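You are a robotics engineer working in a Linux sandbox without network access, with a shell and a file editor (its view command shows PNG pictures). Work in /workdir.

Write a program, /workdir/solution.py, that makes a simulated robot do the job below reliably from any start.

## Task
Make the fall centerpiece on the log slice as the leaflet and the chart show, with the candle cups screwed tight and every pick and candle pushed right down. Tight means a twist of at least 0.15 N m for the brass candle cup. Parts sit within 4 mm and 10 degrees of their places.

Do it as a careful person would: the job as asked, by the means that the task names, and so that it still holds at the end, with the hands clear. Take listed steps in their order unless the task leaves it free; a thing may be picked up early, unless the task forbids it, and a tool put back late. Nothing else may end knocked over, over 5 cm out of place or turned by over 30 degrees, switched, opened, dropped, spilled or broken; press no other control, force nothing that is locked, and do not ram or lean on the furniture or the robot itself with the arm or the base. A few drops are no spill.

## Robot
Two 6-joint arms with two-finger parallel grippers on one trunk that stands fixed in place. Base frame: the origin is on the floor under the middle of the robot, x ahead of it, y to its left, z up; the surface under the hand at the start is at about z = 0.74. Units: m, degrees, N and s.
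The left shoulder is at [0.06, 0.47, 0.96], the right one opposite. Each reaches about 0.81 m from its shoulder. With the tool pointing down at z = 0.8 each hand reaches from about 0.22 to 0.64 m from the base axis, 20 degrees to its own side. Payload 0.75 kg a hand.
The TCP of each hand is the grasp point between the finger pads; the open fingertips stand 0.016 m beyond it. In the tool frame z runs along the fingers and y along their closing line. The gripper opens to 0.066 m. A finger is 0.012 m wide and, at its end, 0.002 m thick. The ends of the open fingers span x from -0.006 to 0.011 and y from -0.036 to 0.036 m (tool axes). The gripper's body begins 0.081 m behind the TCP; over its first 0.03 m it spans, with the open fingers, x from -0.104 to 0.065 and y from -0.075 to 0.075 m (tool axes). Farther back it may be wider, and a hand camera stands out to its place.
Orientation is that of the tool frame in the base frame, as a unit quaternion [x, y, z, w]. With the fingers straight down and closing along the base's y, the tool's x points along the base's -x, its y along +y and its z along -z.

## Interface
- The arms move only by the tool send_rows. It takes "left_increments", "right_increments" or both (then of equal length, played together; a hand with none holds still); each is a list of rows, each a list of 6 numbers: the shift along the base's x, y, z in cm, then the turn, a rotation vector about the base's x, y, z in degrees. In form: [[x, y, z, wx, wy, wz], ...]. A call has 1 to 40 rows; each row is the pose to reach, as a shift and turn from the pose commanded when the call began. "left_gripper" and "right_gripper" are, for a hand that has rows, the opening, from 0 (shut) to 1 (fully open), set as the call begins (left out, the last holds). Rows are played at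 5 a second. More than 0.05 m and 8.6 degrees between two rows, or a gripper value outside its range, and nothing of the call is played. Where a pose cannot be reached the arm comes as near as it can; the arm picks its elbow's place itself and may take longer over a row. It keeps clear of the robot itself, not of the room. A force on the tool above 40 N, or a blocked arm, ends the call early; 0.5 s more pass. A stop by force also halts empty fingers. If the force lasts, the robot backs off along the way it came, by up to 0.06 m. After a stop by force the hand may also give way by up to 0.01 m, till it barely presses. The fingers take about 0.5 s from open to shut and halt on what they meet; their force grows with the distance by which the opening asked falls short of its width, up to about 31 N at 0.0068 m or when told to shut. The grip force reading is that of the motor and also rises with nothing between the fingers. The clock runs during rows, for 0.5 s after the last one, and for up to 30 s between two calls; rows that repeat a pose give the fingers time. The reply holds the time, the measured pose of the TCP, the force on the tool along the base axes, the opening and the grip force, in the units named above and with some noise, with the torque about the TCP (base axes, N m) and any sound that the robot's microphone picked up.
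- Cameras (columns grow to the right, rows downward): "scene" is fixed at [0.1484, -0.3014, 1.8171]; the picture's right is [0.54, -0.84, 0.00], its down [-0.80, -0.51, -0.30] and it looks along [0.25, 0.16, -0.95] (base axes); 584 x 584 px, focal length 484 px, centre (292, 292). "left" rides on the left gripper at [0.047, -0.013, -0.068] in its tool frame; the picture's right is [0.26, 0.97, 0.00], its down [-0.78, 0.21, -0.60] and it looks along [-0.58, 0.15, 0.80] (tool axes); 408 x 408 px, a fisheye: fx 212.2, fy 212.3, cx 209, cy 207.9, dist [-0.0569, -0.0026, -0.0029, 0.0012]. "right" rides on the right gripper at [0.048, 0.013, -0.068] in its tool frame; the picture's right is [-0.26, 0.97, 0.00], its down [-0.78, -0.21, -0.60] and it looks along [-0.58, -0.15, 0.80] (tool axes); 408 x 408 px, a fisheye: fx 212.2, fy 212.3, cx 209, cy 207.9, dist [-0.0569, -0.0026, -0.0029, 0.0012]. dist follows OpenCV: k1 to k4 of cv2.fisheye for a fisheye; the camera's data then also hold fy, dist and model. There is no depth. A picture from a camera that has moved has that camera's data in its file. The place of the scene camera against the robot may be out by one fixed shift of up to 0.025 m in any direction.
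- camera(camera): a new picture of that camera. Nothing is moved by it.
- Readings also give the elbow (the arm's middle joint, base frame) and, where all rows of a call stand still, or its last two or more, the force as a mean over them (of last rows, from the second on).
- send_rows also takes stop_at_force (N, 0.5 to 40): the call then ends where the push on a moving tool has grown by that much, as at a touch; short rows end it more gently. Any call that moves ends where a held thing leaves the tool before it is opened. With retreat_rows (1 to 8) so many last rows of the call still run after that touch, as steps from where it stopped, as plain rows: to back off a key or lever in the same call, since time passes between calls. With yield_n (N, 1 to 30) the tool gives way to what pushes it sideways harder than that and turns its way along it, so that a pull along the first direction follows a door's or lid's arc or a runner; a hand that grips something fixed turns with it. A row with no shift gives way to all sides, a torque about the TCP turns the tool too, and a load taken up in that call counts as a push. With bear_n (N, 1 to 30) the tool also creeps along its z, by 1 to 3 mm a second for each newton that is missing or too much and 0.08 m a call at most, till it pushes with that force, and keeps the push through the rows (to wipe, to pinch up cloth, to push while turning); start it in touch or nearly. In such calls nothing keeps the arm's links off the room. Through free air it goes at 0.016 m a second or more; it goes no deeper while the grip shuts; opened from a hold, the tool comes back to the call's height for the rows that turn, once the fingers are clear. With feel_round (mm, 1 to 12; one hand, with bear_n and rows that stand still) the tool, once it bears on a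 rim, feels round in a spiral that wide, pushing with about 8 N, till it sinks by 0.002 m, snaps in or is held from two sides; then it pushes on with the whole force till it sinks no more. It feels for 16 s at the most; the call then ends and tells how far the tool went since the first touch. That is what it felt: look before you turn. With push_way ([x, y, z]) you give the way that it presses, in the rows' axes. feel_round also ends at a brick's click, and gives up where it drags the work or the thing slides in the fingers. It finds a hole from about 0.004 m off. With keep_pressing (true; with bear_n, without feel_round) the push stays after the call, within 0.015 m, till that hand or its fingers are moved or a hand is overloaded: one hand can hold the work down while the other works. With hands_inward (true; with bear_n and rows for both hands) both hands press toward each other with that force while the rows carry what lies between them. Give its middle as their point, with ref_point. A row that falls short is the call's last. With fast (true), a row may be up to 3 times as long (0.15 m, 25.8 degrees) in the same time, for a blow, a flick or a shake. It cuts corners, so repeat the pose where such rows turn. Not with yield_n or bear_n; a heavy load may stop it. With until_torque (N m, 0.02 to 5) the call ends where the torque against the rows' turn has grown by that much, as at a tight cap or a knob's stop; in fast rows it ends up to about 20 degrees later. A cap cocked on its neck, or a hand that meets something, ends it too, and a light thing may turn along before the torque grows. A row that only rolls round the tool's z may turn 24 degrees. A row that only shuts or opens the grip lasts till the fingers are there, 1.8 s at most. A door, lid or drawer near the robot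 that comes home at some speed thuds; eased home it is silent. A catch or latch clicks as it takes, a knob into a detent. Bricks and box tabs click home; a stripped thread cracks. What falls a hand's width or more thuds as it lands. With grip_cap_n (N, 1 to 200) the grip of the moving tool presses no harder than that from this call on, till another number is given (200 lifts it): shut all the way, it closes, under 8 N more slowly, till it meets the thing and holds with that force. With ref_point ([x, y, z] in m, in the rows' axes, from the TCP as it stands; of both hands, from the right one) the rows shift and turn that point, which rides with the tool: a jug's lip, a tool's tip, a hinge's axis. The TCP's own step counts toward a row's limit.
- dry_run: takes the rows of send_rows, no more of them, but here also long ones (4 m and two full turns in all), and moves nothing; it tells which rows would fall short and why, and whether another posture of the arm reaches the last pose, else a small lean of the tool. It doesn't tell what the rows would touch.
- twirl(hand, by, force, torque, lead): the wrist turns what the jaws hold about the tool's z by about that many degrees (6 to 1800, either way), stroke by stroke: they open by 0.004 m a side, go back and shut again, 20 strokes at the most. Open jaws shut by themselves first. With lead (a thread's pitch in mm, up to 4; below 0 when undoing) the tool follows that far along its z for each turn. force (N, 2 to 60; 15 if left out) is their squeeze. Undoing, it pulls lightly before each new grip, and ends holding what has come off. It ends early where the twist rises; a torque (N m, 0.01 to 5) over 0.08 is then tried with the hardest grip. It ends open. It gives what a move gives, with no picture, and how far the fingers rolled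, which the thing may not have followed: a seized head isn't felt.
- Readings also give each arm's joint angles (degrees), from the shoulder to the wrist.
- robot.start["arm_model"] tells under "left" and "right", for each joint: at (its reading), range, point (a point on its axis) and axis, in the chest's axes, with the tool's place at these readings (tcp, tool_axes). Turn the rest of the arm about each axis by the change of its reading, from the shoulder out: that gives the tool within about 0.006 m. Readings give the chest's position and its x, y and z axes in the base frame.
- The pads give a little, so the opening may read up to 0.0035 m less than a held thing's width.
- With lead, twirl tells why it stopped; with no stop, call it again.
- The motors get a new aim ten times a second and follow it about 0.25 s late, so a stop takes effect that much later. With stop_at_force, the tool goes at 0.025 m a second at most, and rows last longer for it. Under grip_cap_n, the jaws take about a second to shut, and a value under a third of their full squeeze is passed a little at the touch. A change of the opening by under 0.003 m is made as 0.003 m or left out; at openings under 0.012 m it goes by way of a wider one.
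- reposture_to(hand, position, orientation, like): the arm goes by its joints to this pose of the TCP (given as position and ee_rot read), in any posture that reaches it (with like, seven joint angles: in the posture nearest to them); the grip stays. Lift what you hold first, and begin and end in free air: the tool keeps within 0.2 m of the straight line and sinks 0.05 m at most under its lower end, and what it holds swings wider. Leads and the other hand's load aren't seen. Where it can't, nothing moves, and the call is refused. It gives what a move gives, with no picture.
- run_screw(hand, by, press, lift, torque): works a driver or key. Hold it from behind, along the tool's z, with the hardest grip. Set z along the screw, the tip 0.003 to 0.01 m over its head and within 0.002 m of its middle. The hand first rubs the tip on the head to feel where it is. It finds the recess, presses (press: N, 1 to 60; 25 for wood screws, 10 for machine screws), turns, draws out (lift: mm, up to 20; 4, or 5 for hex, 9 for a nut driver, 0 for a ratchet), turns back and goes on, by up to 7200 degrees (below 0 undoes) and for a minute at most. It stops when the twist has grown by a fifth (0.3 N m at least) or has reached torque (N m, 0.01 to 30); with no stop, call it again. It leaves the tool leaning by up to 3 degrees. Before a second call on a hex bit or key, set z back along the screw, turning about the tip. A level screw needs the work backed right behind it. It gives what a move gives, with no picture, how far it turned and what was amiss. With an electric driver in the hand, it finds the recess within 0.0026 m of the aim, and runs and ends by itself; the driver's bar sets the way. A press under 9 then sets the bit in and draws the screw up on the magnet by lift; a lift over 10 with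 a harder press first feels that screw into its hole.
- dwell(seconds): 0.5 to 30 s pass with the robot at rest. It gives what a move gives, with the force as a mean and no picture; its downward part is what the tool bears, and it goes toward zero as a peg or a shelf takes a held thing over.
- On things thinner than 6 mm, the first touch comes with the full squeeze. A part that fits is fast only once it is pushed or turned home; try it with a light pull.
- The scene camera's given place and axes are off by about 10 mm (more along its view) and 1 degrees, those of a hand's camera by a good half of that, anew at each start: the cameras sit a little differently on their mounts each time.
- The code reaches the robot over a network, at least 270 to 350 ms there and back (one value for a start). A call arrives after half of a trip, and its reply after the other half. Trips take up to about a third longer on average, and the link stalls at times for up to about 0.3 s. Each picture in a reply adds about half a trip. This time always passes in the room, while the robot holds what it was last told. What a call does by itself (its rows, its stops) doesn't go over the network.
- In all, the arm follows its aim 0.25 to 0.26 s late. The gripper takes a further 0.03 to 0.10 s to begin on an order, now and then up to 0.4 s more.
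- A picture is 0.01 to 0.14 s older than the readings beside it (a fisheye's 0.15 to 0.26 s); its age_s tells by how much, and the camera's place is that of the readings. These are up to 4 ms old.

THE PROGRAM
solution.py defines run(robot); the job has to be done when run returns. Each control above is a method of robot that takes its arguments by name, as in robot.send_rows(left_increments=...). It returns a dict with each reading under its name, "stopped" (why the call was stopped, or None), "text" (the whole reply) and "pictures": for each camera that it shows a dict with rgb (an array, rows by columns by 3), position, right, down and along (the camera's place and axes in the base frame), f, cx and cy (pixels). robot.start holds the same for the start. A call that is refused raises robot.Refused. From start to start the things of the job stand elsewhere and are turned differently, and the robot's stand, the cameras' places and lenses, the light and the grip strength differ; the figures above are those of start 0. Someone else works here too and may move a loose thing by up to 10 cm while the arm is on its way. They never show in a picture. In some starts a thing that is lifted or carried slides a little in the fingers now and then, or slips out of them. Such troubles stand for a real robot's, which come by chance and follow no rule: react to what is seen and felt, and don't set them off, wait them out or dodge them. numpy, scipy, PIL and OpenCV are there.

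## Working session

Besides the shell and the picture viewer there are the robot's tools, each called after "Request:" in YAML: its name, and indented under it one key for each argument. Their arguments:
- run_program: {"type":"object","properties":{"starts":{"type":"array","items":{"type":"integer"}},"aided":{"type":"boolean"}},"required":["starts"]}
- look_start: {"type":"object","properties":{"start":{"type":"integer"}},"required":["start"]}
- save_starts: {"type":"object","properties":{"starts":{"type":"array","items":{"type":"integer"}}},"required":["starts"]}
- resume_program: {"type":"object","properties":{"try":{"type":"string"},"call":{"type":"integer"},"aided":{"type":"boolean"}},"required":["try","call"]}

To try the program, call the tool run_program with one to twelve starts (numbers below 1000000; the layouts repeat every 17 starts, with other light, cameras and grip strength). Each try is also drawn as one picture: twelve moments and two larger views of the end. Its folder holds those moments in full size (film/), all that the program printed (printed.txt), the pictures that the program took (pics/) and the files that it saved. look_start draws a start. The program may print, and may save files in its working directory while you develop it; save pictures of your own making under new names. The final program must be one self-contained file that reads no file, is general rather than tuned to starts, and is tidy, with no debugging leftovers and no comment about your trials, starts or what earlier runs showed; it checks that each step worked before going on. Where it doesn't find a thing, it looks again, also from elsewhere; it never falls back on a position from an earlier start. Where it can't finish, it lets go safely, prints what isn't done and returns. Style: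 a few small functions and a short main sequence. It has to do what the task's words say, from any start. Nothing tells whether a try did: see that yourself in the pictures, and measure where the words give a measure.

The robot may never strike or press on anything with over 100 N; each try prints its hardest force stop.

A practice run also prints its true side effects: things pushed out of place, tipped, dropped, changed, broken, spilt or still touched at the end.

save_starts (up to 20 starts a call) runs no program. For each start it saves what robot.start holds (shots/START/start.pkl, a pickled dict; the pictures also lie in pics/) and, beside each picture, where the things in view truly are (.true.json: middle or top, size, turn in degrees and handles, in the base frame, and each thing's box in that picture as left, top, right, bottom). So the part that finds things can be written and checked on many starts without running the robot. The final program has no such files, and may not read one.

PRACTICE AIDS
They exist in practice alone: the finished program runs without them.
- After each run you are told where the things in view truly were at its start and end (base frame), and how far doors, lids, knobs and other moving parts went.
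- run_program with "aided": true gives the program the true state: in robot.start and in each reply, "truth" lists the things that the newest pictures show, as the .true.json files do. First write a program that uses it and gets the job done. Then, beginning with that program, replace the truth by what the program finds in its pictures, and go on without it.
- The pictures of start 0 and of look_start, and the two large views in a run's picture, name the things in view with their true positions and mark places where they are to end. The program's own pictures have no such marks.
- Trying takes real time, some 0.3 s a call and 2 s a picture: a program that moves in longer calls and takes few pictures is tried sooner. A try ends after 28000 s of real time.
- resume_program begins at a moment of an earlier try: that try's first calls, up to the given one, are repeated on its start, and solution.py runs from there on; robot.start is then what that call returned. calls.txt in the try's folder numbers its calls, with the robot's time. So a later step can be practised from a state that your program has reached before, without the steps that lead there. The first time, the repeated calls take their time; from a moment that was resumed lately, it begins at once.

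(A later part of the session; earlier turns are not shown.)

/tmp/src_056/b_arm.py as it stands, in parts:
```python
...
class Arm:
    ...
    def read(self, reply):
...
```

```bash
cd /workdir && python3 - <<'EOF'
import re,glob
for f in sorted(glob.glob('runs/0[345]*/notes.txt')):
    L=open(f).read().split('\n'); kind=''
    for i,l in enumerate(L):
        if l.startswith('plan'): kind=' '.join(l.split()[1:3])
        if l.startswith('  poke'): poke=l
        if l.startswith('  pushed') and 'cup' not in kind and 'candle' not in kind:
            m=re.match(r'  pushed \[([^\]]*)\]',l)
            try: s=float(m.group(1).split()[2])+20 if m else float(l.split()[1])
            except Exception: continue
            if s<-4.5:
                g=lambda l:(re.search(r'F \[([^\]]*)\]',l).group(1).split()[2],l.split(' w ')[1].split()[:2])
                nxt=[x.strip()[:34] for x in L[i+1:i+9] if x.startswith(('  hold','  there','TROUBLE'))][:1]
                prv=[x for x in L[:i] if x.startswith('  hold')][-1]
                nh=[x for x in L[i+1:i+5] if x.startswith('  hold')]
                ax=lambda x:[float(v) for v in re.search(r'axis \[([^\]]*)\]',x).group(1).split()]
                import numpy as np
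                da=round(float(np.degrees(np.arccos(min(1,np.dot(ax(prv),ax(nh[0]))))))) if nh else None
                print(f[5:-10],kind,re.search(r'\[[^\]]*\]',poke).group(0),g(poke)[0],'short %.1f'%s,g(l),'turned',da,nxt)
EOF
awk '/^plan candle cup/{n++} n==4' runs/056_start426/notes.txt | grep -E "poke|cost|unseen|screw|pushed|holes|hold:" | cut -c1-100 | awk '/poke/{n++; if(n%4!=1) next} {print}' | head -30
```

```text
033_start108 red rose [ -1.   -0.7 -12.9] 1.4 short -4.9 ('10.2', ['0.0211', '11.9']) turned None ['there: likeness 0.91 change [0.1 3']
033_start110 pine cone [ -0.5   0.1 -12. ] -0.1 short -5.0 ('9.7', ['0.0389', '20.7']) turned None ['there: likeness 0.83 change [0.2 0']
036_start116 hydrangea right [  0.4  -0.1 -17. ] 0.1 short -5.2 ('9.4', ['0.0215', '11.8']) turned None ['there: likeness 0.98 change [ 2.4 ']
036_start116 pine cone [ 5.4 -1.5 -9.7] 6.4 short -7.6 ('2.3', ['0.0374', '21.2']) turned None ['there: likeness 0.66 change [6.4 2']
036_start120 red rose [  0.1   0.8 -12. ] 1.2 short -6.9 ('10.', ['0.0279', '4.8']) turned None ['there: likeness 0.91 change [-0.6 ']
036_start123 hydrangea right [  1.    1.7 -11.6] 4.9 short -7.3 ('9.2', ['0.0239', '12.7']) turned None ['there: likeness 0.94 change [-1.3 ']
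040_start122 red rose [  0.6  -0.2 -11.7] 0.8 short -5.4 ('9.1', ['0.0273', '5.7']) turned 3 ['hold: likeness 0.96 centre [ 3.1 -']
040_start132 red rose [  0.9  -1.1 -12.6] 0.3 short -5.5 ('11.2', ['0.0269', '5.8']) turned 6 ['hold: likeness 0.94 centre [ 1.4  ']
040_start132 hydrangea left [ -0.6  -0.  -11.7] -0.5 short -5.2 ('9.1', ['0.0209', '12.4']) turned 5 ['hold: likeness 0.93 centre [-2.1 -']
040_start134 red rose [  0.2  -0.2 -12.3] 2. short -8.3 ('7.2', ['0.0323', '6.7']) turned 4 ['hold: likeness 0.95 centre [ 7.2  ']
049_start173 red rose [ -1.   -0.7 -12.4] 0.8 short -4.6 ('9.1', ['0.0267', '5.4']) turned 2 ['hold: likeness 0.94 centre [ 2.9 -']
049_start179 pine cone [  0.3   0.  -13.3] -0.5 short -5.0 ('11.1', ['0.0388', '20.5']) turned 3 ['hold: likeness 0.96 centre [ 4.2 -']
049_start341 red rose [ -0.7   1.1 -13.1] 2.2 short -7.0 ('11.', ['0.0261', '4.0']) turned 6 ['hold: likeness 0.95 centre [ 6.3  ']
049_start343 red rose [ -0.2   0.2 -12.8] 2.2 short -5.6 ('9.3', ['0.0278', '4.4']) turned 3 ['hold: likeness 0.96 centre [ 4.2 -']
053_start403 pine cone [  0.5   0.2 -12.1] 1.7 short -5.5 ('9.9', ['0.0386', '22.6']) turned 4 ['hold: likeness 0.96 centre [ 0.1 -']
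053_start406 red rose [ -0.    0.3 -12.7] 1.1 short -5.5 ('10.2', ['0.0288', '5.5']) turned 2 ['hold: likeness 0.93 centre [ 2.9  ']
053_start411 red rose [ -0.9   0.  -13.6] 1.3 short -5.9 ('10.5', ['0.0256', '5.3']) turned 4 ['hold: likeness 0.95 centre [ 3.8 -']
  hold: likeness 0.90 centre [ 0.1 -0.   0.2] tip [-8.4 -0.6 21.6] axis [-0.37  -0.026  0.929]
  cost 3.7 least 2.6
  holes [ 1  2  3  4  5  7  9 10 11 12] [-0.5  1.  -3.5]
  poke [-1.2 -6.3  1.9] p [460.9 -46.1 805. ] tilt 22.7 F [ 2.2 -0.9  6.6] Tq [0.0, -0.14, -0.03] w 
  pushed 1.2 p [462.6 -39.6 799.9] tilt 21.5 F [-4.9  7.   5.8] Tq [0.28, -0.09, -0.01] w 0.0268 32.
  screw right 40 0.00011459665254114654
  holes [ 0  3  4  5  8  9 10] [ 0.4 -0.6  3.7]
  screw right 40 0.00011459665254114654
  holes [ 0  4  5  6  7  8  9 10 11] [-1.5 -1.1 14. ]
  hold: likeness 0.86 centre [-7.1  0.8 17.5] tip [-22.7  -0.2  58.1] axis [-0.358 -0.023  0.934]
  cost 2.1 least 2.1
  holes [ 1  2  3 11 12] [-1.   0.4 -1.7]
  poke [0.1 0.8 2.6] p [361.4 -78.4 836.9] tilt 21.4 F [-0.6  2.3  5.3] Tq [0.13, 0.09, 0.02] w 0.00
  poke [ 1.5 -3.   2.6] p [361.  -80.  836.9] tilt 23.3 F [ 1.2 -2.5  6. ] Tq [0.16, 0.05, 0.03] w 0
  poke [-1.4  2.1  2.9] p [357.4 -74.8 837.2] tilt 23.4 F [-1.6  3.1  6.1] Tq [0.16, 0.02, -0.01] w 
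  hold: likeness 0.86 centre [-4.9  0.5 23.5] tip [-16.3   0.1  65.5] axis [-0.26  -0.01   0.965]
  cost 3.4 least 2.1
  holes [ 1  2  3 11 12] [-0.2 -0.1 -0.1]
  poke [-1.5 -0.1  2.9] p [359.4 -78.1 842.3] tilt 15.1 F [-2.9  4.   5.7] Tq [0.13, 0.1, -0.02] w 0
  poke [ 4.  -2.9  4.7] p [363.  -78.8 844. ] tilt 16.9 F [ 1.4 -2.2  7.9] Tq [0.16, 0.09, 0.0] w 0.
  hold: likeness 0.89 centre [-7.7 -0.4 24.9] tip [-22.9  -0.7  65.6] axis [-0.351 -0.008  0.936]
  cost 2.1 least 2.1
  holes [ 1  2  3 11 12] [-0.  -0.3  0.2]
  poke [ 0.  -0.5 -0.3] p [360.8 -78.6 841.2] tilt 20.6 F [-1.4  1.3  5.7] Tq [0.18, 0.05, 0.03] w 0
  poke [ -0.6  -1.8 -12.4] p [359.4 -79.3 829. ] tilt 21.0 F [ 0.8 -2.5  2. ] Tq [-0.08, -0.06, 0.01
  pushed 1.5 p [360.3 -79.7 822.9] tilt 21.2 F [ 1.5  1.1 10.1] Tq [0.13, 0.08, 0.07] w 0.0047 33.0 
  hold: likeness 0.97 centre [-0.6 -0.4  0.3] tip [ 5.7  0.3 39.8] axis [0.157 0.019 0.987]
  cost 0.9 least 1.4
  holes [ 4  5  6 10 11 12] [ 0.5 -0.8  0.1]
  poke [-0.  -1.3 -5.4] p [ 572.7 -157.2  806.8] tilt 8.6 F [4.7 2.8 5.5] Tq [-0.06, 0.1, 0.0] w 0.0Traceback (most recent call last):
  File "<stdin>", line 14, in <module>
IndexError: list index out of range
```

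```bash
cd /workdir && wc -l src/*.py && diff -r src /tmp/src_056 && echo same; cat src/e_vision.py
```

```text
  192 src/a_geometry.py
  180 src/b_arm.py
  178 src/c_log.py
   87 src/d_parts.py
  260 src/e_vision.py
   88 src/f_survey.py
  234 src/g_plan.py
  215 src/h_handle.py
   88 src/i_regrip.py
  188 src/j_insert.py
  113 src/k_main.py
 1823 total
same
# ------------------------------------------------------------------ seeing

ANY = (-9, 9)
COLOURS = {  # share of red, share of green, brightness against the table's, roughness
    "orange": ((0.48, 1), (0.283, 0.343), (0.35, 9), ANY),
    "red": ((0.40, 1), (0, 0.277), ANY, ANY),
    "green": ((0, 0.385), (0.362, 1), ANY, ANY),
    "brown": ((0.385, 0.495), (0.287, 0.347), (-9, 0.48), ANY),
    "gold": ((0.42, 1), (0.354, 1), ANY, ANY),
    "wood": ((0.365, 0.46), (0.32, 0.37), (0.5, 9), ANY),
    "slate": ((0, 0.36), (0, 0.357), (-9, 0.52), ANY),
    "brass": ((0.425, 1), (0.335, 1), ANY, ANY),
    "white": ((0, 0.355), (0, 0.357), (0.55, 9), (0.016, 9)),
}
COLOUR_BLUR = np.float32([0.02, 0.015, 0.13, 0.016])
FINGER = ((14, 10, 4), (0, 12, 12), (-20, 20, 22), (-40, 28, 30), (-75, 30, 32))  # z, half width, thickness in mm


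def blur(image, sigma):
    return cv2.GaussianBlur(image, (0, 0), sigma)


def table_grey(pixels):
    """What the table's grey looks like among these pixels: the commonest of the faint tints."""
    c = pixels[(pixels.mean(1) > 70) & (pixels.max(1) < 250)] + 1.0
    tint = np.log(c[:, ::2] / c[:, 1:2])
    counts, edges, _ = np.histogram2d(*tint.T, 34, [[-0.17, 0.17]] * 2)
    commonest = edges[list(np.unravel_index(blur(counts, 2).argmax(), counts.shape))] + 0.005
    return np.median(c[norm(tint - commonest) < 0.13], 0)


def clear_pixels(view):
    """1 where neither the lens's edge nor a finger of either hand is in the way."""
    size = len(view.rgb)
    clear = cv2.circle(np.zeros((size, size), np.uint8), (size // 2, size // 2), int(0.49 * size), 1, -1)
    clear[int(0.87 * size):] = 0
    for tool, width in view.hands:
        for side in (-1, 1):
            inner = 500 * width - 1.5
            cuts = [block(np.linspace(-x, x, 5), side * (inner + np.linspace(0, t, 3)), z) for z, x, t in FINGER]
            for a, b in zip(cuts, cuts[1:]):
                points = apply(tool, np.vstack([a, b]))
                if angle(points.mean(0) - view.T[:3, 3], view.T[:3, 2]) < 75:
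                    cv2.fillConvexPoly(clear, cv2.convexHull(view.project(points).astype(np.int32)), 0)
    return clear.astype(np.float32)


@lru_cache(maxsize=34)
def tones(view):
    """For each pixel: the four measures of COLOURS, and whether it is clear."""
    c = (blur(view.rgb.astype(np.float32), 0.7) + 2) / np.float32(view.arm.white)
    total = c.sum(2)
    red, green, light = c[..., 0] / total, c[..., 1] / total, np.log(total)
    grey = cv2.erode(np.float32((red < 0.355) & (green < 0.357) & (total > 1.4)), disc(2))
    smooth = blur(light * grey, 2) / (blur(grey, 2) + 1e-3)
    rough = blur(np.abs(light - smooth) * grey, 2.5) / (blur(grey, 2.5) + 0.1)
    return np.dstack([red, green, total / 3, rough]), clear_pixels(view)


def share(values, colour):
    """How far these tones are of the colour, from 0 to 1."""
    low, high = np.float32(COLOURS[colour]).T
    return np.clip(np.minimum(values - low, high - values) / COLOUR_BLUR + 0.5, 0, 1).prod(-1)


def sample(image, view, points):
    pixels = view.project(points).astype(np.float32)
    return cv2.remap(image, pixels.reshape(len(pixels), -1, 2), None, cv2.INTER_LINEAR).reshape(
        pixels.shape[:-1] + image.shape[2:])


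class Patch:
    """What a view shows round a point, on a plane square to the line of sight; all in the frame `frame`."""

    def __init__(self, view, point, half, frame=np.eye(4), count=44):
        self.eye = apply(inverse(frame), view.T[:3, 3])
        self.distance = norm(point - self.eye)
        self.axes = np.array([*across(unit(point - self.eye)), unit(point - self.eye)])
        self.half, self.count, self.step = half, count, 2 * half / (count - 1)
        self.grid = np.stack(np.meshgrid(*[np.linspace(-half, half, count)] * 2), -1).reshape(-1, 2)
        points = apply(frame, point + self.grid @ self.axes[:2])
        self.tones, self.clear = (sample(image, view, points) for image in tones(view))

    def coloured(self, colour):
        """Each sample's share of a colour; the sign's letters and a cup's hollow are filled in."""
        values = share(self.tones, colour)
        if colour in ("slate", "gold"):
            square = values.reshape(self.count, -1)
            values = cv2.morphologyEx(square, cv2.MORPH_CLOSE, disc(round(0.008 / self.step))).ravel()
        return values

    def leave_out(self, background, colours):
        """Leaves out the samples that are as in the background and of these colours there."""
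        unchanged = norm((self.tones - background.tones)[:, :3] / COLOUR_BLUR[:3]) < 1.5
        for colour in colours:
            self.clear[unchanged & (share(background.tones, colour) > 0.2)] = 0

    def flat(self, points):
        p = (points - self.eye) @ self.axes.T
        return p[..., :2] * self.distance / p[..., 2:]

    def outside(self, points):
        """How far each sample lies outside the outline of a convex solid."""
        flat = self.flat(points)
        hull = flat[cv2.convexHull(np.float32(flat), returnPoints=False)[:, 0]]
        normals = unit((np.roll(hull, -1, 0) - hull)[:, ::-1] * [1, -1])
        return (self.grid @ normals.T - np.sum(hull * normals, 1)).max(1)

    def at(self, values, points):
        """Samples' values where these points show."""
        where = (self.flat(points) + self.half) / self.step
        return ndimage.map_coordinates(values.reshape(self.count, -1), np.moveaxis(where[..., ::-1], -1, 0), order=1)


def fit_solids(patches, pieces, T, turns=(0, 0, 0), edges=(0.004, 0.0012), shift=0.01, slack=0):
    """Moves a part till its outlines match the patches. Pieces are (colour, solid, solid whose outline doesn't
    count); `turns` and `shift` tell how far its pose may be out, `slack` how far all pictures may be out sideways.
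    Gives the pose and the likeness, from 0 to 1."""
    seen = np.concatenate([patch.coloured(colour) for colour, _, _ in pieces for patch in patches])
    clear = np.concatenate([patch.clear for patch in patches] * len(pieces)) > 0.5
    scale = np.r_[np.ones(3) * shift, np.radians(turns), slack]
    free = np.eye(7)[scale > 0] * scale

    def outside(x, which=1):
        x = x @ free
        return np.concatenate([np.ones(len(patch.grid)) if piece[which] is None else
                               patch.outside(apply(T @ pose6(x), piece[which]) + x[6] * patch.axes[0])
                               for piece in pieces for patch in patches])

    x = np.zeros(len(free))
    for edge in edges:
        used = clear & (outside(x) < 0.004 + 2 * edge) & (outside(x, 2) > 0.002)
        x = least_squares(lambda x: np.r_[(np.clip(0.5 - outside(x) / (2 * edge), 0, 1) - seen)[used], x],
                          x, max_nfev=8, xtol=1e-2, ftol=1e-3, x_scale=1.0).x
    inner, outer = used & (outside(x) < -0.0005), used & (outside(x) > 0.0015)
    if slack: note("   slack %.1f mm" % (1000 * (x @ free)[6]))
    return T @ pose6(x @ free), seen[inner].sum() / (inner.sum() + 5) - seen[outer].sum() / (outer.sum() + 5)


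def stem_direction(patches, kind, centre, ways):
    """Of these directions, the one in which a pick's stem shows best; None if it doesn't show. Broad green is no stem."""
    points = centre + ways[:, None] * (kind.tip[2] - np.array([0.016, 0.011, 0.006]))[:, None]
    found, tried = 0, 1 + 0.5 * len(patches)
    for patch in patches:
        green = share(patch.tones, "green")
        gap, width, margin = (disc(round(size / patch.step)) for size in (0.002, 0.006, 0.009))
        broad = cv2.dilate(cv2.erode(cv2.morphologyEx(green.reshape(patch.count, -1), cv2.MORPH_CLOSE, gap), width), margin)
        free = patch.clear * (broad.ravel() < 0.3)
        if kind is HYDRANGEA:
            free *= norm(patch.grid - patch.flat(centre)) > kind.radius + 0.002
        elif kind is not WHITE_ROSE:
            free *= 1 - share(patch.tones, kind.colour)
        found = found + patch.at(green * free, points).sum(1)
        tried = tried + patch.at(free, points).sum(1)
    score = found / tried
    note("   stem %.2f" % score.max())
    weights = np.maximum(score - 0.7 * score.max(), 0) * (angle(ways, ways[score.argmax()]) < 30)
    return unit(weights @ ways) if score.max() > 0.18 else None


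def good_views(views, point, count):
    """The views that show a point best: near, and from different sides."""
    def worth(view):
        pixel = view.project(point)
        shown = norm(pixel - view.centre) < 185 and tones(view)[1][int(pixel[1]), int(pixel[0])]
        return shown * (1.5 - 0.01 * max(0, angle(point - view.T[:3, 3], -UP) - 40)) / norm(point - view.T[:3, 3])
    return [view for view in sorted(views, key=worth, reverse=True)[:count] if worth(view) > 0]


def locate_pick(kind, views, point):
    head = [(kind.colour, kind.head, None)]
    patches = [Patch(view, point, 0.05, count=36) for view in views]
    T, likeness = fit_solids(patches, head, pose(point, hand_turn(90)), edges=(0.006, 0.002))
    if likeness < 0.4:
        return Part(kind, T, likeness)
    patches = [Patch(view, T[:3, 3], 0.048, count=56) for view in views]
    way = stem_direction(patches, kind, T[:3, 3], directions(1500))
    if way is None:
        return Part(kind, T, likeness - 0.3 * (T[2, 3] < LOG_Z))
    both = head + [("green", kind.foot, kind.head)]
    T, _ = fit_solids(patches, both, pointed(T, way), (30, 30, 0), (0.003, 0.0015))
    return Part(kind, T, fit_solids(patches, head, T, edges=(0.002,))[1])


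def lettering(patches, T, side):
    """How much chalk shows on one face of the sign."""
    face = apply(T, block(np.linspace(-14, 14, 9), 3 * side, np.linspace(-6, 12, 7)))
    facing = [patch for patch in patches if side * unit(patch.eye - T[:3, 3]) @ T[:3, 1] > 0.25]
    return np.mean([1 - patch.at(share(patch.tones, "slate"), face) for patch in facing]) if facing else 0


def fit_standing(kind, patches, point, floors, hidden=None):
    """Fits a part that stands upright on one of these floors; gives its pose and the likeness."""
    head, turns = [(kind.colour, kind.head, hidden)], (0, 0, 40 * (kind is SIGN))
    T, _ = fit_solids(patches, head, pose(point, hand_turn(90)), turns)
    rise = min((z + kind.tip[2] - T[2, 3] for z in floors), key=abs)
    return fit_solids(patches, head, shifted(T, rise * UP), turns, shift=(0.01, 0.01, 0))


def fit_lying(kind, views, point, pieces, heading):
    """Fits a part that lies, its axis at this heading to the length of the coloured spot round the point.
    The likeness is lessened, as a part seldom lies."""
    grid = point + block(*[np.arange(-120, 121, 4)] * 2, 0)
    shares = np.median([share(sample(tones(view)[0], view, grid), kind.colour) for view in views], 0)
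    labels = ndimage.label(blur(shares.reshape(61, 61), 1) > 0.3)[0].ravel()
    spot = grid[labels == labels[len(grid) // 2]]
    heading += heading_of(np.linalg.svd(spot - spot.mean(0), full_matrices=False)[2][0])
    patches = [Patch(view, spot.mean(0), 0.085 if kind is CANDLE else 0.055) for view in views]
    starts = [pose(spot.mean(0), hand_turn(way, 90) @ rot_z(np.pi / 2)) @ pose(-pieces[0][1].mean(0))
              for way in (heading, heading + 180)]
    T, _ = max((fit_solids(patches, pieces, start, (15 * (kind is CANDLE), 15, 0)) for start in starts), key=lambda fit: fit[1])
    if abs(T[2, 2]) < 0.25:
        rise = min((z + kind.head[:, 1].max() - T[2, 3] for z in (TABLE_Z, RACK_Z, LOG_Z)), key=abs)
        T = shifted(pointed(T, T[:3, 2] * [1, 1, 0]), rise * UP)
    T, likeness = fit_solids(patches, pieces[:1], T, (0, 5, 0), (0.002,), shift=(0.01, 0, 0.01))
    return T, likeness - 0.15


def locate_sign(kind, views, point):
    patches = [Patch(view, point, 0.05) for view in views]
    T, likeness = fit_standing(kind, patches, point, (RACK_Z - 0.02, LOG_Z - 0.02), LETTERS)
    front, back = (lettering(patches, T, side) for side in (1, -1))
    likeness, reverse = likeness - 0.3 * (max(front, back) < 0.15), back > front + 0.1
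    lying = fit_lying(kind, views, point, [(kind.colour, kind.head, None), ("wood", kind.foot, kind.head)], 90)
    if lying[1] > likeness:
        (T, likeness), reverse = lying, lettering(patches, lying[0], 1) < 0.15
    return Part(kind, T @ pose([0, 0, 0], rot_z(np.pi * reverse)), likeness)


def locate_candle(kind, views, point):
    patches = [Patch(view, point, 0.085) for view in views]
    standing = fit_standing(kind, patches, point, (RACK_Z - 0.02, RACK_Z, LOG_Z + 0.0125), CANDLE_END)
    lying = fit_lying(kind, views, point, [(kind.colour, kind.body, None)], 0)
    return Part(kind, *max(standing, lying, key=lambda fit: fit[1]))


def thread_shown(views, T, z):
    """How clearly the end of a cup at z mm shows the dark spot of its thread; a middling value if no view faces it."""
    middle, face = (apply(T, solid((z, radius))) for radius in (1.2, 7.5))
    darkest = [[sample(tones(view)[0], view, points)[:, 2].min() for points in (middle, face)]
               for view in views if np.sign(z) * unit(view.T[:3, 3] - T[:3, 3]) @ T[:3, 2] > 0.25]
    return np.median([1 - spot / brass for spot, brass in darkest] or (0.1 if abs(T[2, 2]) > 0.7 else -0.13))


def locate_cup(kind, views, point):
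    patches, middle = [Patch(view, point, 0.05) for view in views[:6]], kind.head.mean(0)
    standing = fit_standing(kind, patches, point, (TABLE_Z, LOG_Z + 0.002))
    centre = apply(standing[0], middle) - 0.002 * UP
    lying = [fit_solids(patches, [(kind.colour, kind.head, None)], pose(centre, hand_turn(heading, 90)) @ pose(-middle),
                        (25, 0, 0), shift=(0, 0.01, 0.01)) for heading in (0, 60, 120)]
    T, likeness = max([standing] + lying, key=lambda fit: fit[1])
    flipped = thread_shown(views, T, -10) > thread_shown(views, T, 23)
    return Part(kind, T @ pose(2 * middle, rot_y(np.pi)) if flipped else T, likeness)


def locate(kind, views, point):
    """Fits a part of this kind near the point. None if fewer than two views show it."""
    views = good_views(views, point, 16 if kind is CUP else 6)
    fit = {SIGN: locate_sign, CANDLE: locate_candle, CUP: locate_cup}.get(kind, locate_pick)
    return fit(kind, views, point) if len(views) > 1 else None
```

```bash
cd /workdir && cat src/j_insert.py src/k_main.py
```

```text
# ------------------------------------------------------------- seating parts

POKES = ring(0.001 * np.sqrt(np.arange(11))[:, None], 137.5 * np.arange(11))


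def sight_seat(scene, part, seat):
    """Corrects the log's pose by a look at the seat from the hand that holds the part."""
    view = part.arm.look()
    if seat.kind is not CANDLE:
        return sight_holes(scene, view, seat.mouth)
    cup = scene.log @ pose(seat.mouth * [1, 1, 0] + CUP.tip[2] * UP, hand_turn(0))
    candle = apply(inverse(cup) @ part.arm.tool @ part.hold, 1.1 * CANDLE.body)
    T, likeness = fit_solids([Patch(view, cup[:3, 3], 0.035, count=64)], [("gold", CUP.head, candle)], cup,
                             shift=(0.005, 0.005, 0), edges=(0.003, 0.001))
    note("  cup", likeness, 1000 * (T - cup)[:3, 3])
    if likeness > 0.4:
        scene.move_log(shifted(scene.log, T[:3, 3] - cup[:3, 3]))
    return likeness > 0.4


def enter(arm, tip, mouth, pokes):
    """Lets the tip down at these places round a mouth, till it sinks well below the rim."""
    rim = mouth[2] - 0.003
    for offset in pokes:
        low = arm.lower(tip, mouth + offset - 0.012 * UP)
        st(arm, "  poke %s" % (1000 * (apply(arm.tool, tip) - mouth)).round(1))
        if not rim - 0.003 < low < mouth[2] + 0.009:
            return low < rim
        rim = max(rim, low)
        arm.line(shifted(arm.tool, (rim + 0.008 - low) * UP), step=0.004)
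    return False


def push_home(part, bottom):
    """Pushes a held part straight down; gives how far its tip stays above this height."""
    arm, tip = part.arm, apply(part.hold, part.kind.tip)
    low = arm.lower(tip, np.r_[apply(arm.tool, tip)[:2], bottom - 0.008], force=part.kind.push)
    st(arm, "  pushed %.1f" % (1000 * (low - bottom)))
    check_held(part)
    return low - bottom


def insert(scene, part, seat, attempt):
    """Puts a held part into its seat and pushes it right down. False if it didn't go in; it is then lifted clear."""
    arm, kind, tip = part.arm, part.kind, apply(part.hold, part.kind.tip)
    in_log = inverse(scene.log) @ placing(scene, arm, part, part.hold, seat, GIVE)[1]
    T = scene.log @ in_log
    aside = 0.022 * unit(T[:3, 0] * [1, 1, 0]) * (part.hold[0, 2] < 0.3) + 0.012 * level(137.5 * attempt) * (attempt > 0)
    park(arm.other)
    travel(scene, arm, shifted(T, (seat.depth + 0.04) * UP - aside), apply(part.hold, kind.body))
    check_held(part)
    if not sight_seat(scene, part, seat):
        note("  unseen")
        return False
    T, mouth, pokes = scene.log @ in_log, apply(scene.log, seat.mouth), POKES @ rot_z(attempt)
    if kind is CUP:  # it sinks so little that the stud's top is felt first, to compare
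        pokes = np.vstack([0.005 * T[:3, 1] * [1, 1, 0], pokes])
    near = all(arm.line(shifted(T, (seat.depth + gap) * UP), step=0.005, stop_at_force=14) for gap in (0.02, 0.012))
    if near and (seat.depth == 0 or enter(arm, tip, mouth, pokes)):
        short = push_home(part, mouth[2] - seat.depth)
        if kind is SIGN and 0.0065 < short < seat.depth - 0.005:  # wedged aslant; loosened, it rights itself and sinks
            arm.play([arm.at_rest] * 2)
            arm.grip(arm.width + 0.005)
            arm.grip(0, kind.squeeze)
            return push_home(part, mouth[2] - seat.depth) > -0.0045
        if -0.0045 < short < 0.0065:  # any deeper, it has moved in the fingers
            return True
    arm.line(shifted(arm.tool, 0.035 * UP), step=0.005)
    return False


def move(scene, part, arm, grasp, seat):
    """Takes a part, learns how it is held, turns it in the hands if need be, and leaves it in a seat."""
    take(scene, arm, part, grasp)
    least, better = best_hold(scene, arm, part, seat)
    for attempt in range(6):
        measure(scene, part)
        cost = placing(scene, arm, part, part.hold, seat, GIVE)[0]
        note("  cost %.1f least %.1f" % (cost, least))
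        if cost > least + REGRIP * (1 + attempt):
            regrip(part, better)
        elif insert(scene, part, seat, attempt):
            part.T = scene.seated(seat)
            let_go(part)
            if not is_there(scene, arm, part):
                raise Trouble("the %s did not stay in its place" % part.kind.name)
            part.seat = seat
            return
    raise Trouble("the %s does not go into its place" % part.kind.name)


# ------------------------------------------------------------- screwing cups

TIGHT = 0.18  # N m as the wrist reads it, its own friction included
STRIDE = 6  # degrees a row


def best_stroke(scene, arms, cup):
    """The arm, and the tool's axes with which it turns a cup clockwise, as far as it can in one grip."""
    options = []
    for arm in arms:
        for lean in LEANS[2:-3]:
            poses = [pose(cup.centre, hand_turn(heading, lean)) for heading in range(360, -360, -STRIDE)]
            costs = pose_costs(scene, arm, cup, poses, [inverse(T) @ cup.T for T in poses], 14, 0.03)
            first = 0
            for i, T in enumerate(poses):
                if costs[i] > 10:
                    first = i + 1
                elif i > first and np.abs(backward(arm.hand, T) - backward(arm.hand, poses[i - 1])).max() > 0.3:
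                    first = i
                elif 4 < i - first < 40:
                    options.append((costs[first:i + 1].max() + 40 / (i - first), arm, poses[first:i + 1]))
    if not options:
        raise Trouble("no hand can turn the candle cup")
    _, arm, poses = min(options, key=lambda option: option[0])
    note("  screw", arm.hand, len(poses), angle(poses[0][:3, 2], -UP))
    return arm, [T[:3, :3] for T in poses]


def begin_stroke(scene, arms, cup):
    """Brings a hand round a cup; gives the arm, and its joint angles along a stroke just above that place."""
    arm, turns = best_stroke(scene, arms, cup)
    reach_for(scene, arm, cup, pose(cup.centre, turns[0]))
    path = [backward(arm.hand, pose(cup.centre + 0.005 * UP, R)) for R in turns]
    if any(q is None for q in path):
        raise Trouble("the candle cup is out of reach")
    return arm, np.array(path)


def grip_cup(arm):
    arm.grip(0)
    st(arm, "  grip")
    if not holding(arm, CUP):
        raise Trouble("the candle cup is not in the fingers")


def release_cup(arm):
    arm.play([arm.at_rest] * 2)
    arm.grip(0.042)


def twist(arm):
    """The torque that the hand puts on what it holds, clockwise as seen from the wrist."""
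    return -np.dot(arm.reply[arm.hand + "_ft_torque"], arm.tool[:3, 2])


def run_down(scene, arms, cup):
    """Turns a cup down its stud, stroke by stroke, till the twist rises. False if it only spins."""
    arm, path = begin_stroke(scene, arms, cup)
    for _ in range(0, 1800, STRIDE * len(path)):
        grip_cup(arm)
        free = arm.follow(arm.joints + path - path[0], push=3, until_torque=0.12) and twist(arm) < TIGHT
        row = max(1, norm(path - arm.joints).argmin())
        st(arm, "  stroke to %d twist %.2f" % (_ // len(path) * (len(path) - 1) + STRIDE * row, twist(arm)))
        release_cup(arm)
        if not free:
            cup.T = shifted(cup.T, UP * (LOG_Z + CUP.tip[2] - cup.centre[2]))
            return True
        arm.follow([arm.joints, *path[row::-1]])
        arm.lower(np.zeros(3), cup.centre, force=8)
    return False


def is_tight(scene, arms, cup):
    """Twists a cup slowly with the hardest grip, and tells whether it holds against the twist that is asked for."""
    arm, path = begin_stroke(scene, arms, cup)
    grip_cup(arm)
    creep, held = arm.joints - path[0] + np.linspace(path[:-1], path[1:], 4, False, axis=1).reshape(-1, 6)[:40], 0
    for step in zip(creep, creep[1:]):
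        arm.follow(step)
        held += twist(arm) > TIGHT
        note("  creep %.2f" % twist(arm))
        if held == 3:
            break
    release_cup(arm)
    arm.line(shifted(arm.tool, 0.04 * UP), step=0.006)
    return held == 3


def screw(scene, arms, cup):
    """Screws a cup tight. One that only spins is not on the thread, and counts as loose again."""
    for _ in range(3):
        if not run_down(scene, arms, cup):
            cup.seat = None
            return
        if is_tight(scene, arms, cup):
            return
    raise Trouble("the candle cup does not get tight")
# ------------------------------------------------------------ the whole job

def survey(scene, arms):
    """Looks over the whole table: finds the parts that are not yet in their seats, and what is in the way."""
    views, aside = [], 0.03 * level(137.5 * scene.surveys) * (scene.surveys > 0)
    scene.surveys += 1
    for arm in arms:
        park(arm.other)
        views += sweep(arm, shifted(scene.log, aside))
    follow_log(scene, views)
    parts = [part for part in scene.parts if part.seat]
    found = [part for kind in KINDS for part in spot_parts(views, scene.log, kind)]
    for part in sorted(found, key=lambda part: -part.likeness):
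        if sum(p.kind is part.kind for p in parts) < part.kind.count and not any(overlap(part, p) for p in parts):
            part.seat = seat_of(scene, part)
            parts.append(part)
    scene.update(parts, relief(views, scene.log))
    saved(scene, arms, views)


def follow_log(scene, views):
    """Takes up the log's new place if its holes show that it has been moved."""
    found = [search_log(view, scene.log) + (view,) for view in good_views(views, scene.log[:3, 3], 5)]
    log, holes, _, view = max(found, key=lambda match: len(match[1]))
    note("  log", len(holes), None if log is None else 1000 * (flat(log) - scene.log)[:2, 3])
    if len(holes) >= 5 and norm(apply(flat(log), HOLES) - apply(scene.log, HOLES)).max() > 0.006:
        scene.move_log(flat(log))
    sight_holes(scene, view, np.zeros(3))


def seat_of(scene, part):
    """The seat that a part is found to sit in, if any."""
    for seat in scene.seats:
        off = np.abs(part.centre - scene.seated(seat)[:3, 3]).max()
        if seat.kind is part.kind and (off < 0.008 and part.tilt < 40 if part.kind.is_pick else off < 0.012):
            part.T = scene.seated(seat)
            return seat
    return None


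def overlap(a, b):
    return min(distance_to(shape, b.T, a.centre) for shape in (b.kind.head, b.kind.foot)) < 0.006


def part_for(scene, seat):
    """The part for a seat: one that is on the log already, or else its share from right to left."""
    parts = [part for part in scene.parts if part.kind is seat.kind and (part.seat is seat or part.seat not in scene.seats)]
    if not parts:
        raise Trouble("a %s is not to be seen" % seat.kind.name)
    on_log = [part for part in parts if norm((part.centre - scene.log[:3, 3])[:2]) < LOG_RADIUS]
    if on_log:
        return min(on_log, key=lambda part: norm(part.centre - scene.seated(seat)[:3, 3]))
    seats = [s for s in scene.seats if s.kind is seat.kind and all(part.seat is not s for part in scene.parts)]
    rank = sum(s.mouth[1] < seat.mouth[1] for s in seats)
    return sorted(parts, key=lambda part: part.centre[1])[min(rank, len(parts) - 1)]


def free_hands(scene, arms):
    """Lays down whatever is held and draws both arms back."""
    for part in scene.parts:
        if part.arm and part.arm.width > 0.0007:
            set_down(scene, part)
        part.arm = None
    for arm in arms:
        if arm.tool[2, 3] < 0.9:
            arm.grip(arm.width + 0.008)
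        park(arm)


def fill(scene, arms, seat):
    """Gets a part into this seat; after any trouble it looks the table over and begins again."""
    lost = not scene.parts
    for _ in range(10):
        try:
            if lost:
                free_hands(scene, arms)
                survey(scene, arms)
                lost = False
            part = part_for(scene, seat)
            if part.fallen_cup:
                take_fallen(scene, arms, part)
                raise Trouble("a candle cup has to be stood up")
            if part.seat is not seat:
                move(scene, part, *plan(scene, arms, part, seat))
            if part.seat is seat and part.kind is CUP:
                screw(scene, arms, part)
            if part.seat is seat:
                done(scene, arms, part)
                return
        except Trouble as trouble:
            print("Looking again, as %s." % trouble)
            note("TROUBLE", trouble)
            scene.parts = [part for part in scene.parts if part.seat is not seat]
            lost = True
    raise Trouble("a %s could not be put in its place" % seat.kind.name)


def run(robot):
    arms = right, left = Arm(robot, "right"), Arm(robot, "left")
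    right.other, left.other = left, right
    scene = Scene(np.eye(4))
    to_do = list(scene.seats)
    try:
        try:
            scene.log = calibrate(arms)
            while to_do:
                fill(scene, arms, to_do[0])
                to_do.pop(0)
        finally:
            free_hands(scene, arms)
    except Trouble as trouble:
        print("Stopped, as %s." % trouble)
    print("Not done: %s." % ", ".join(seat.kind.name for seat in to_do) if to_do else "The centerpiece is done.")
```

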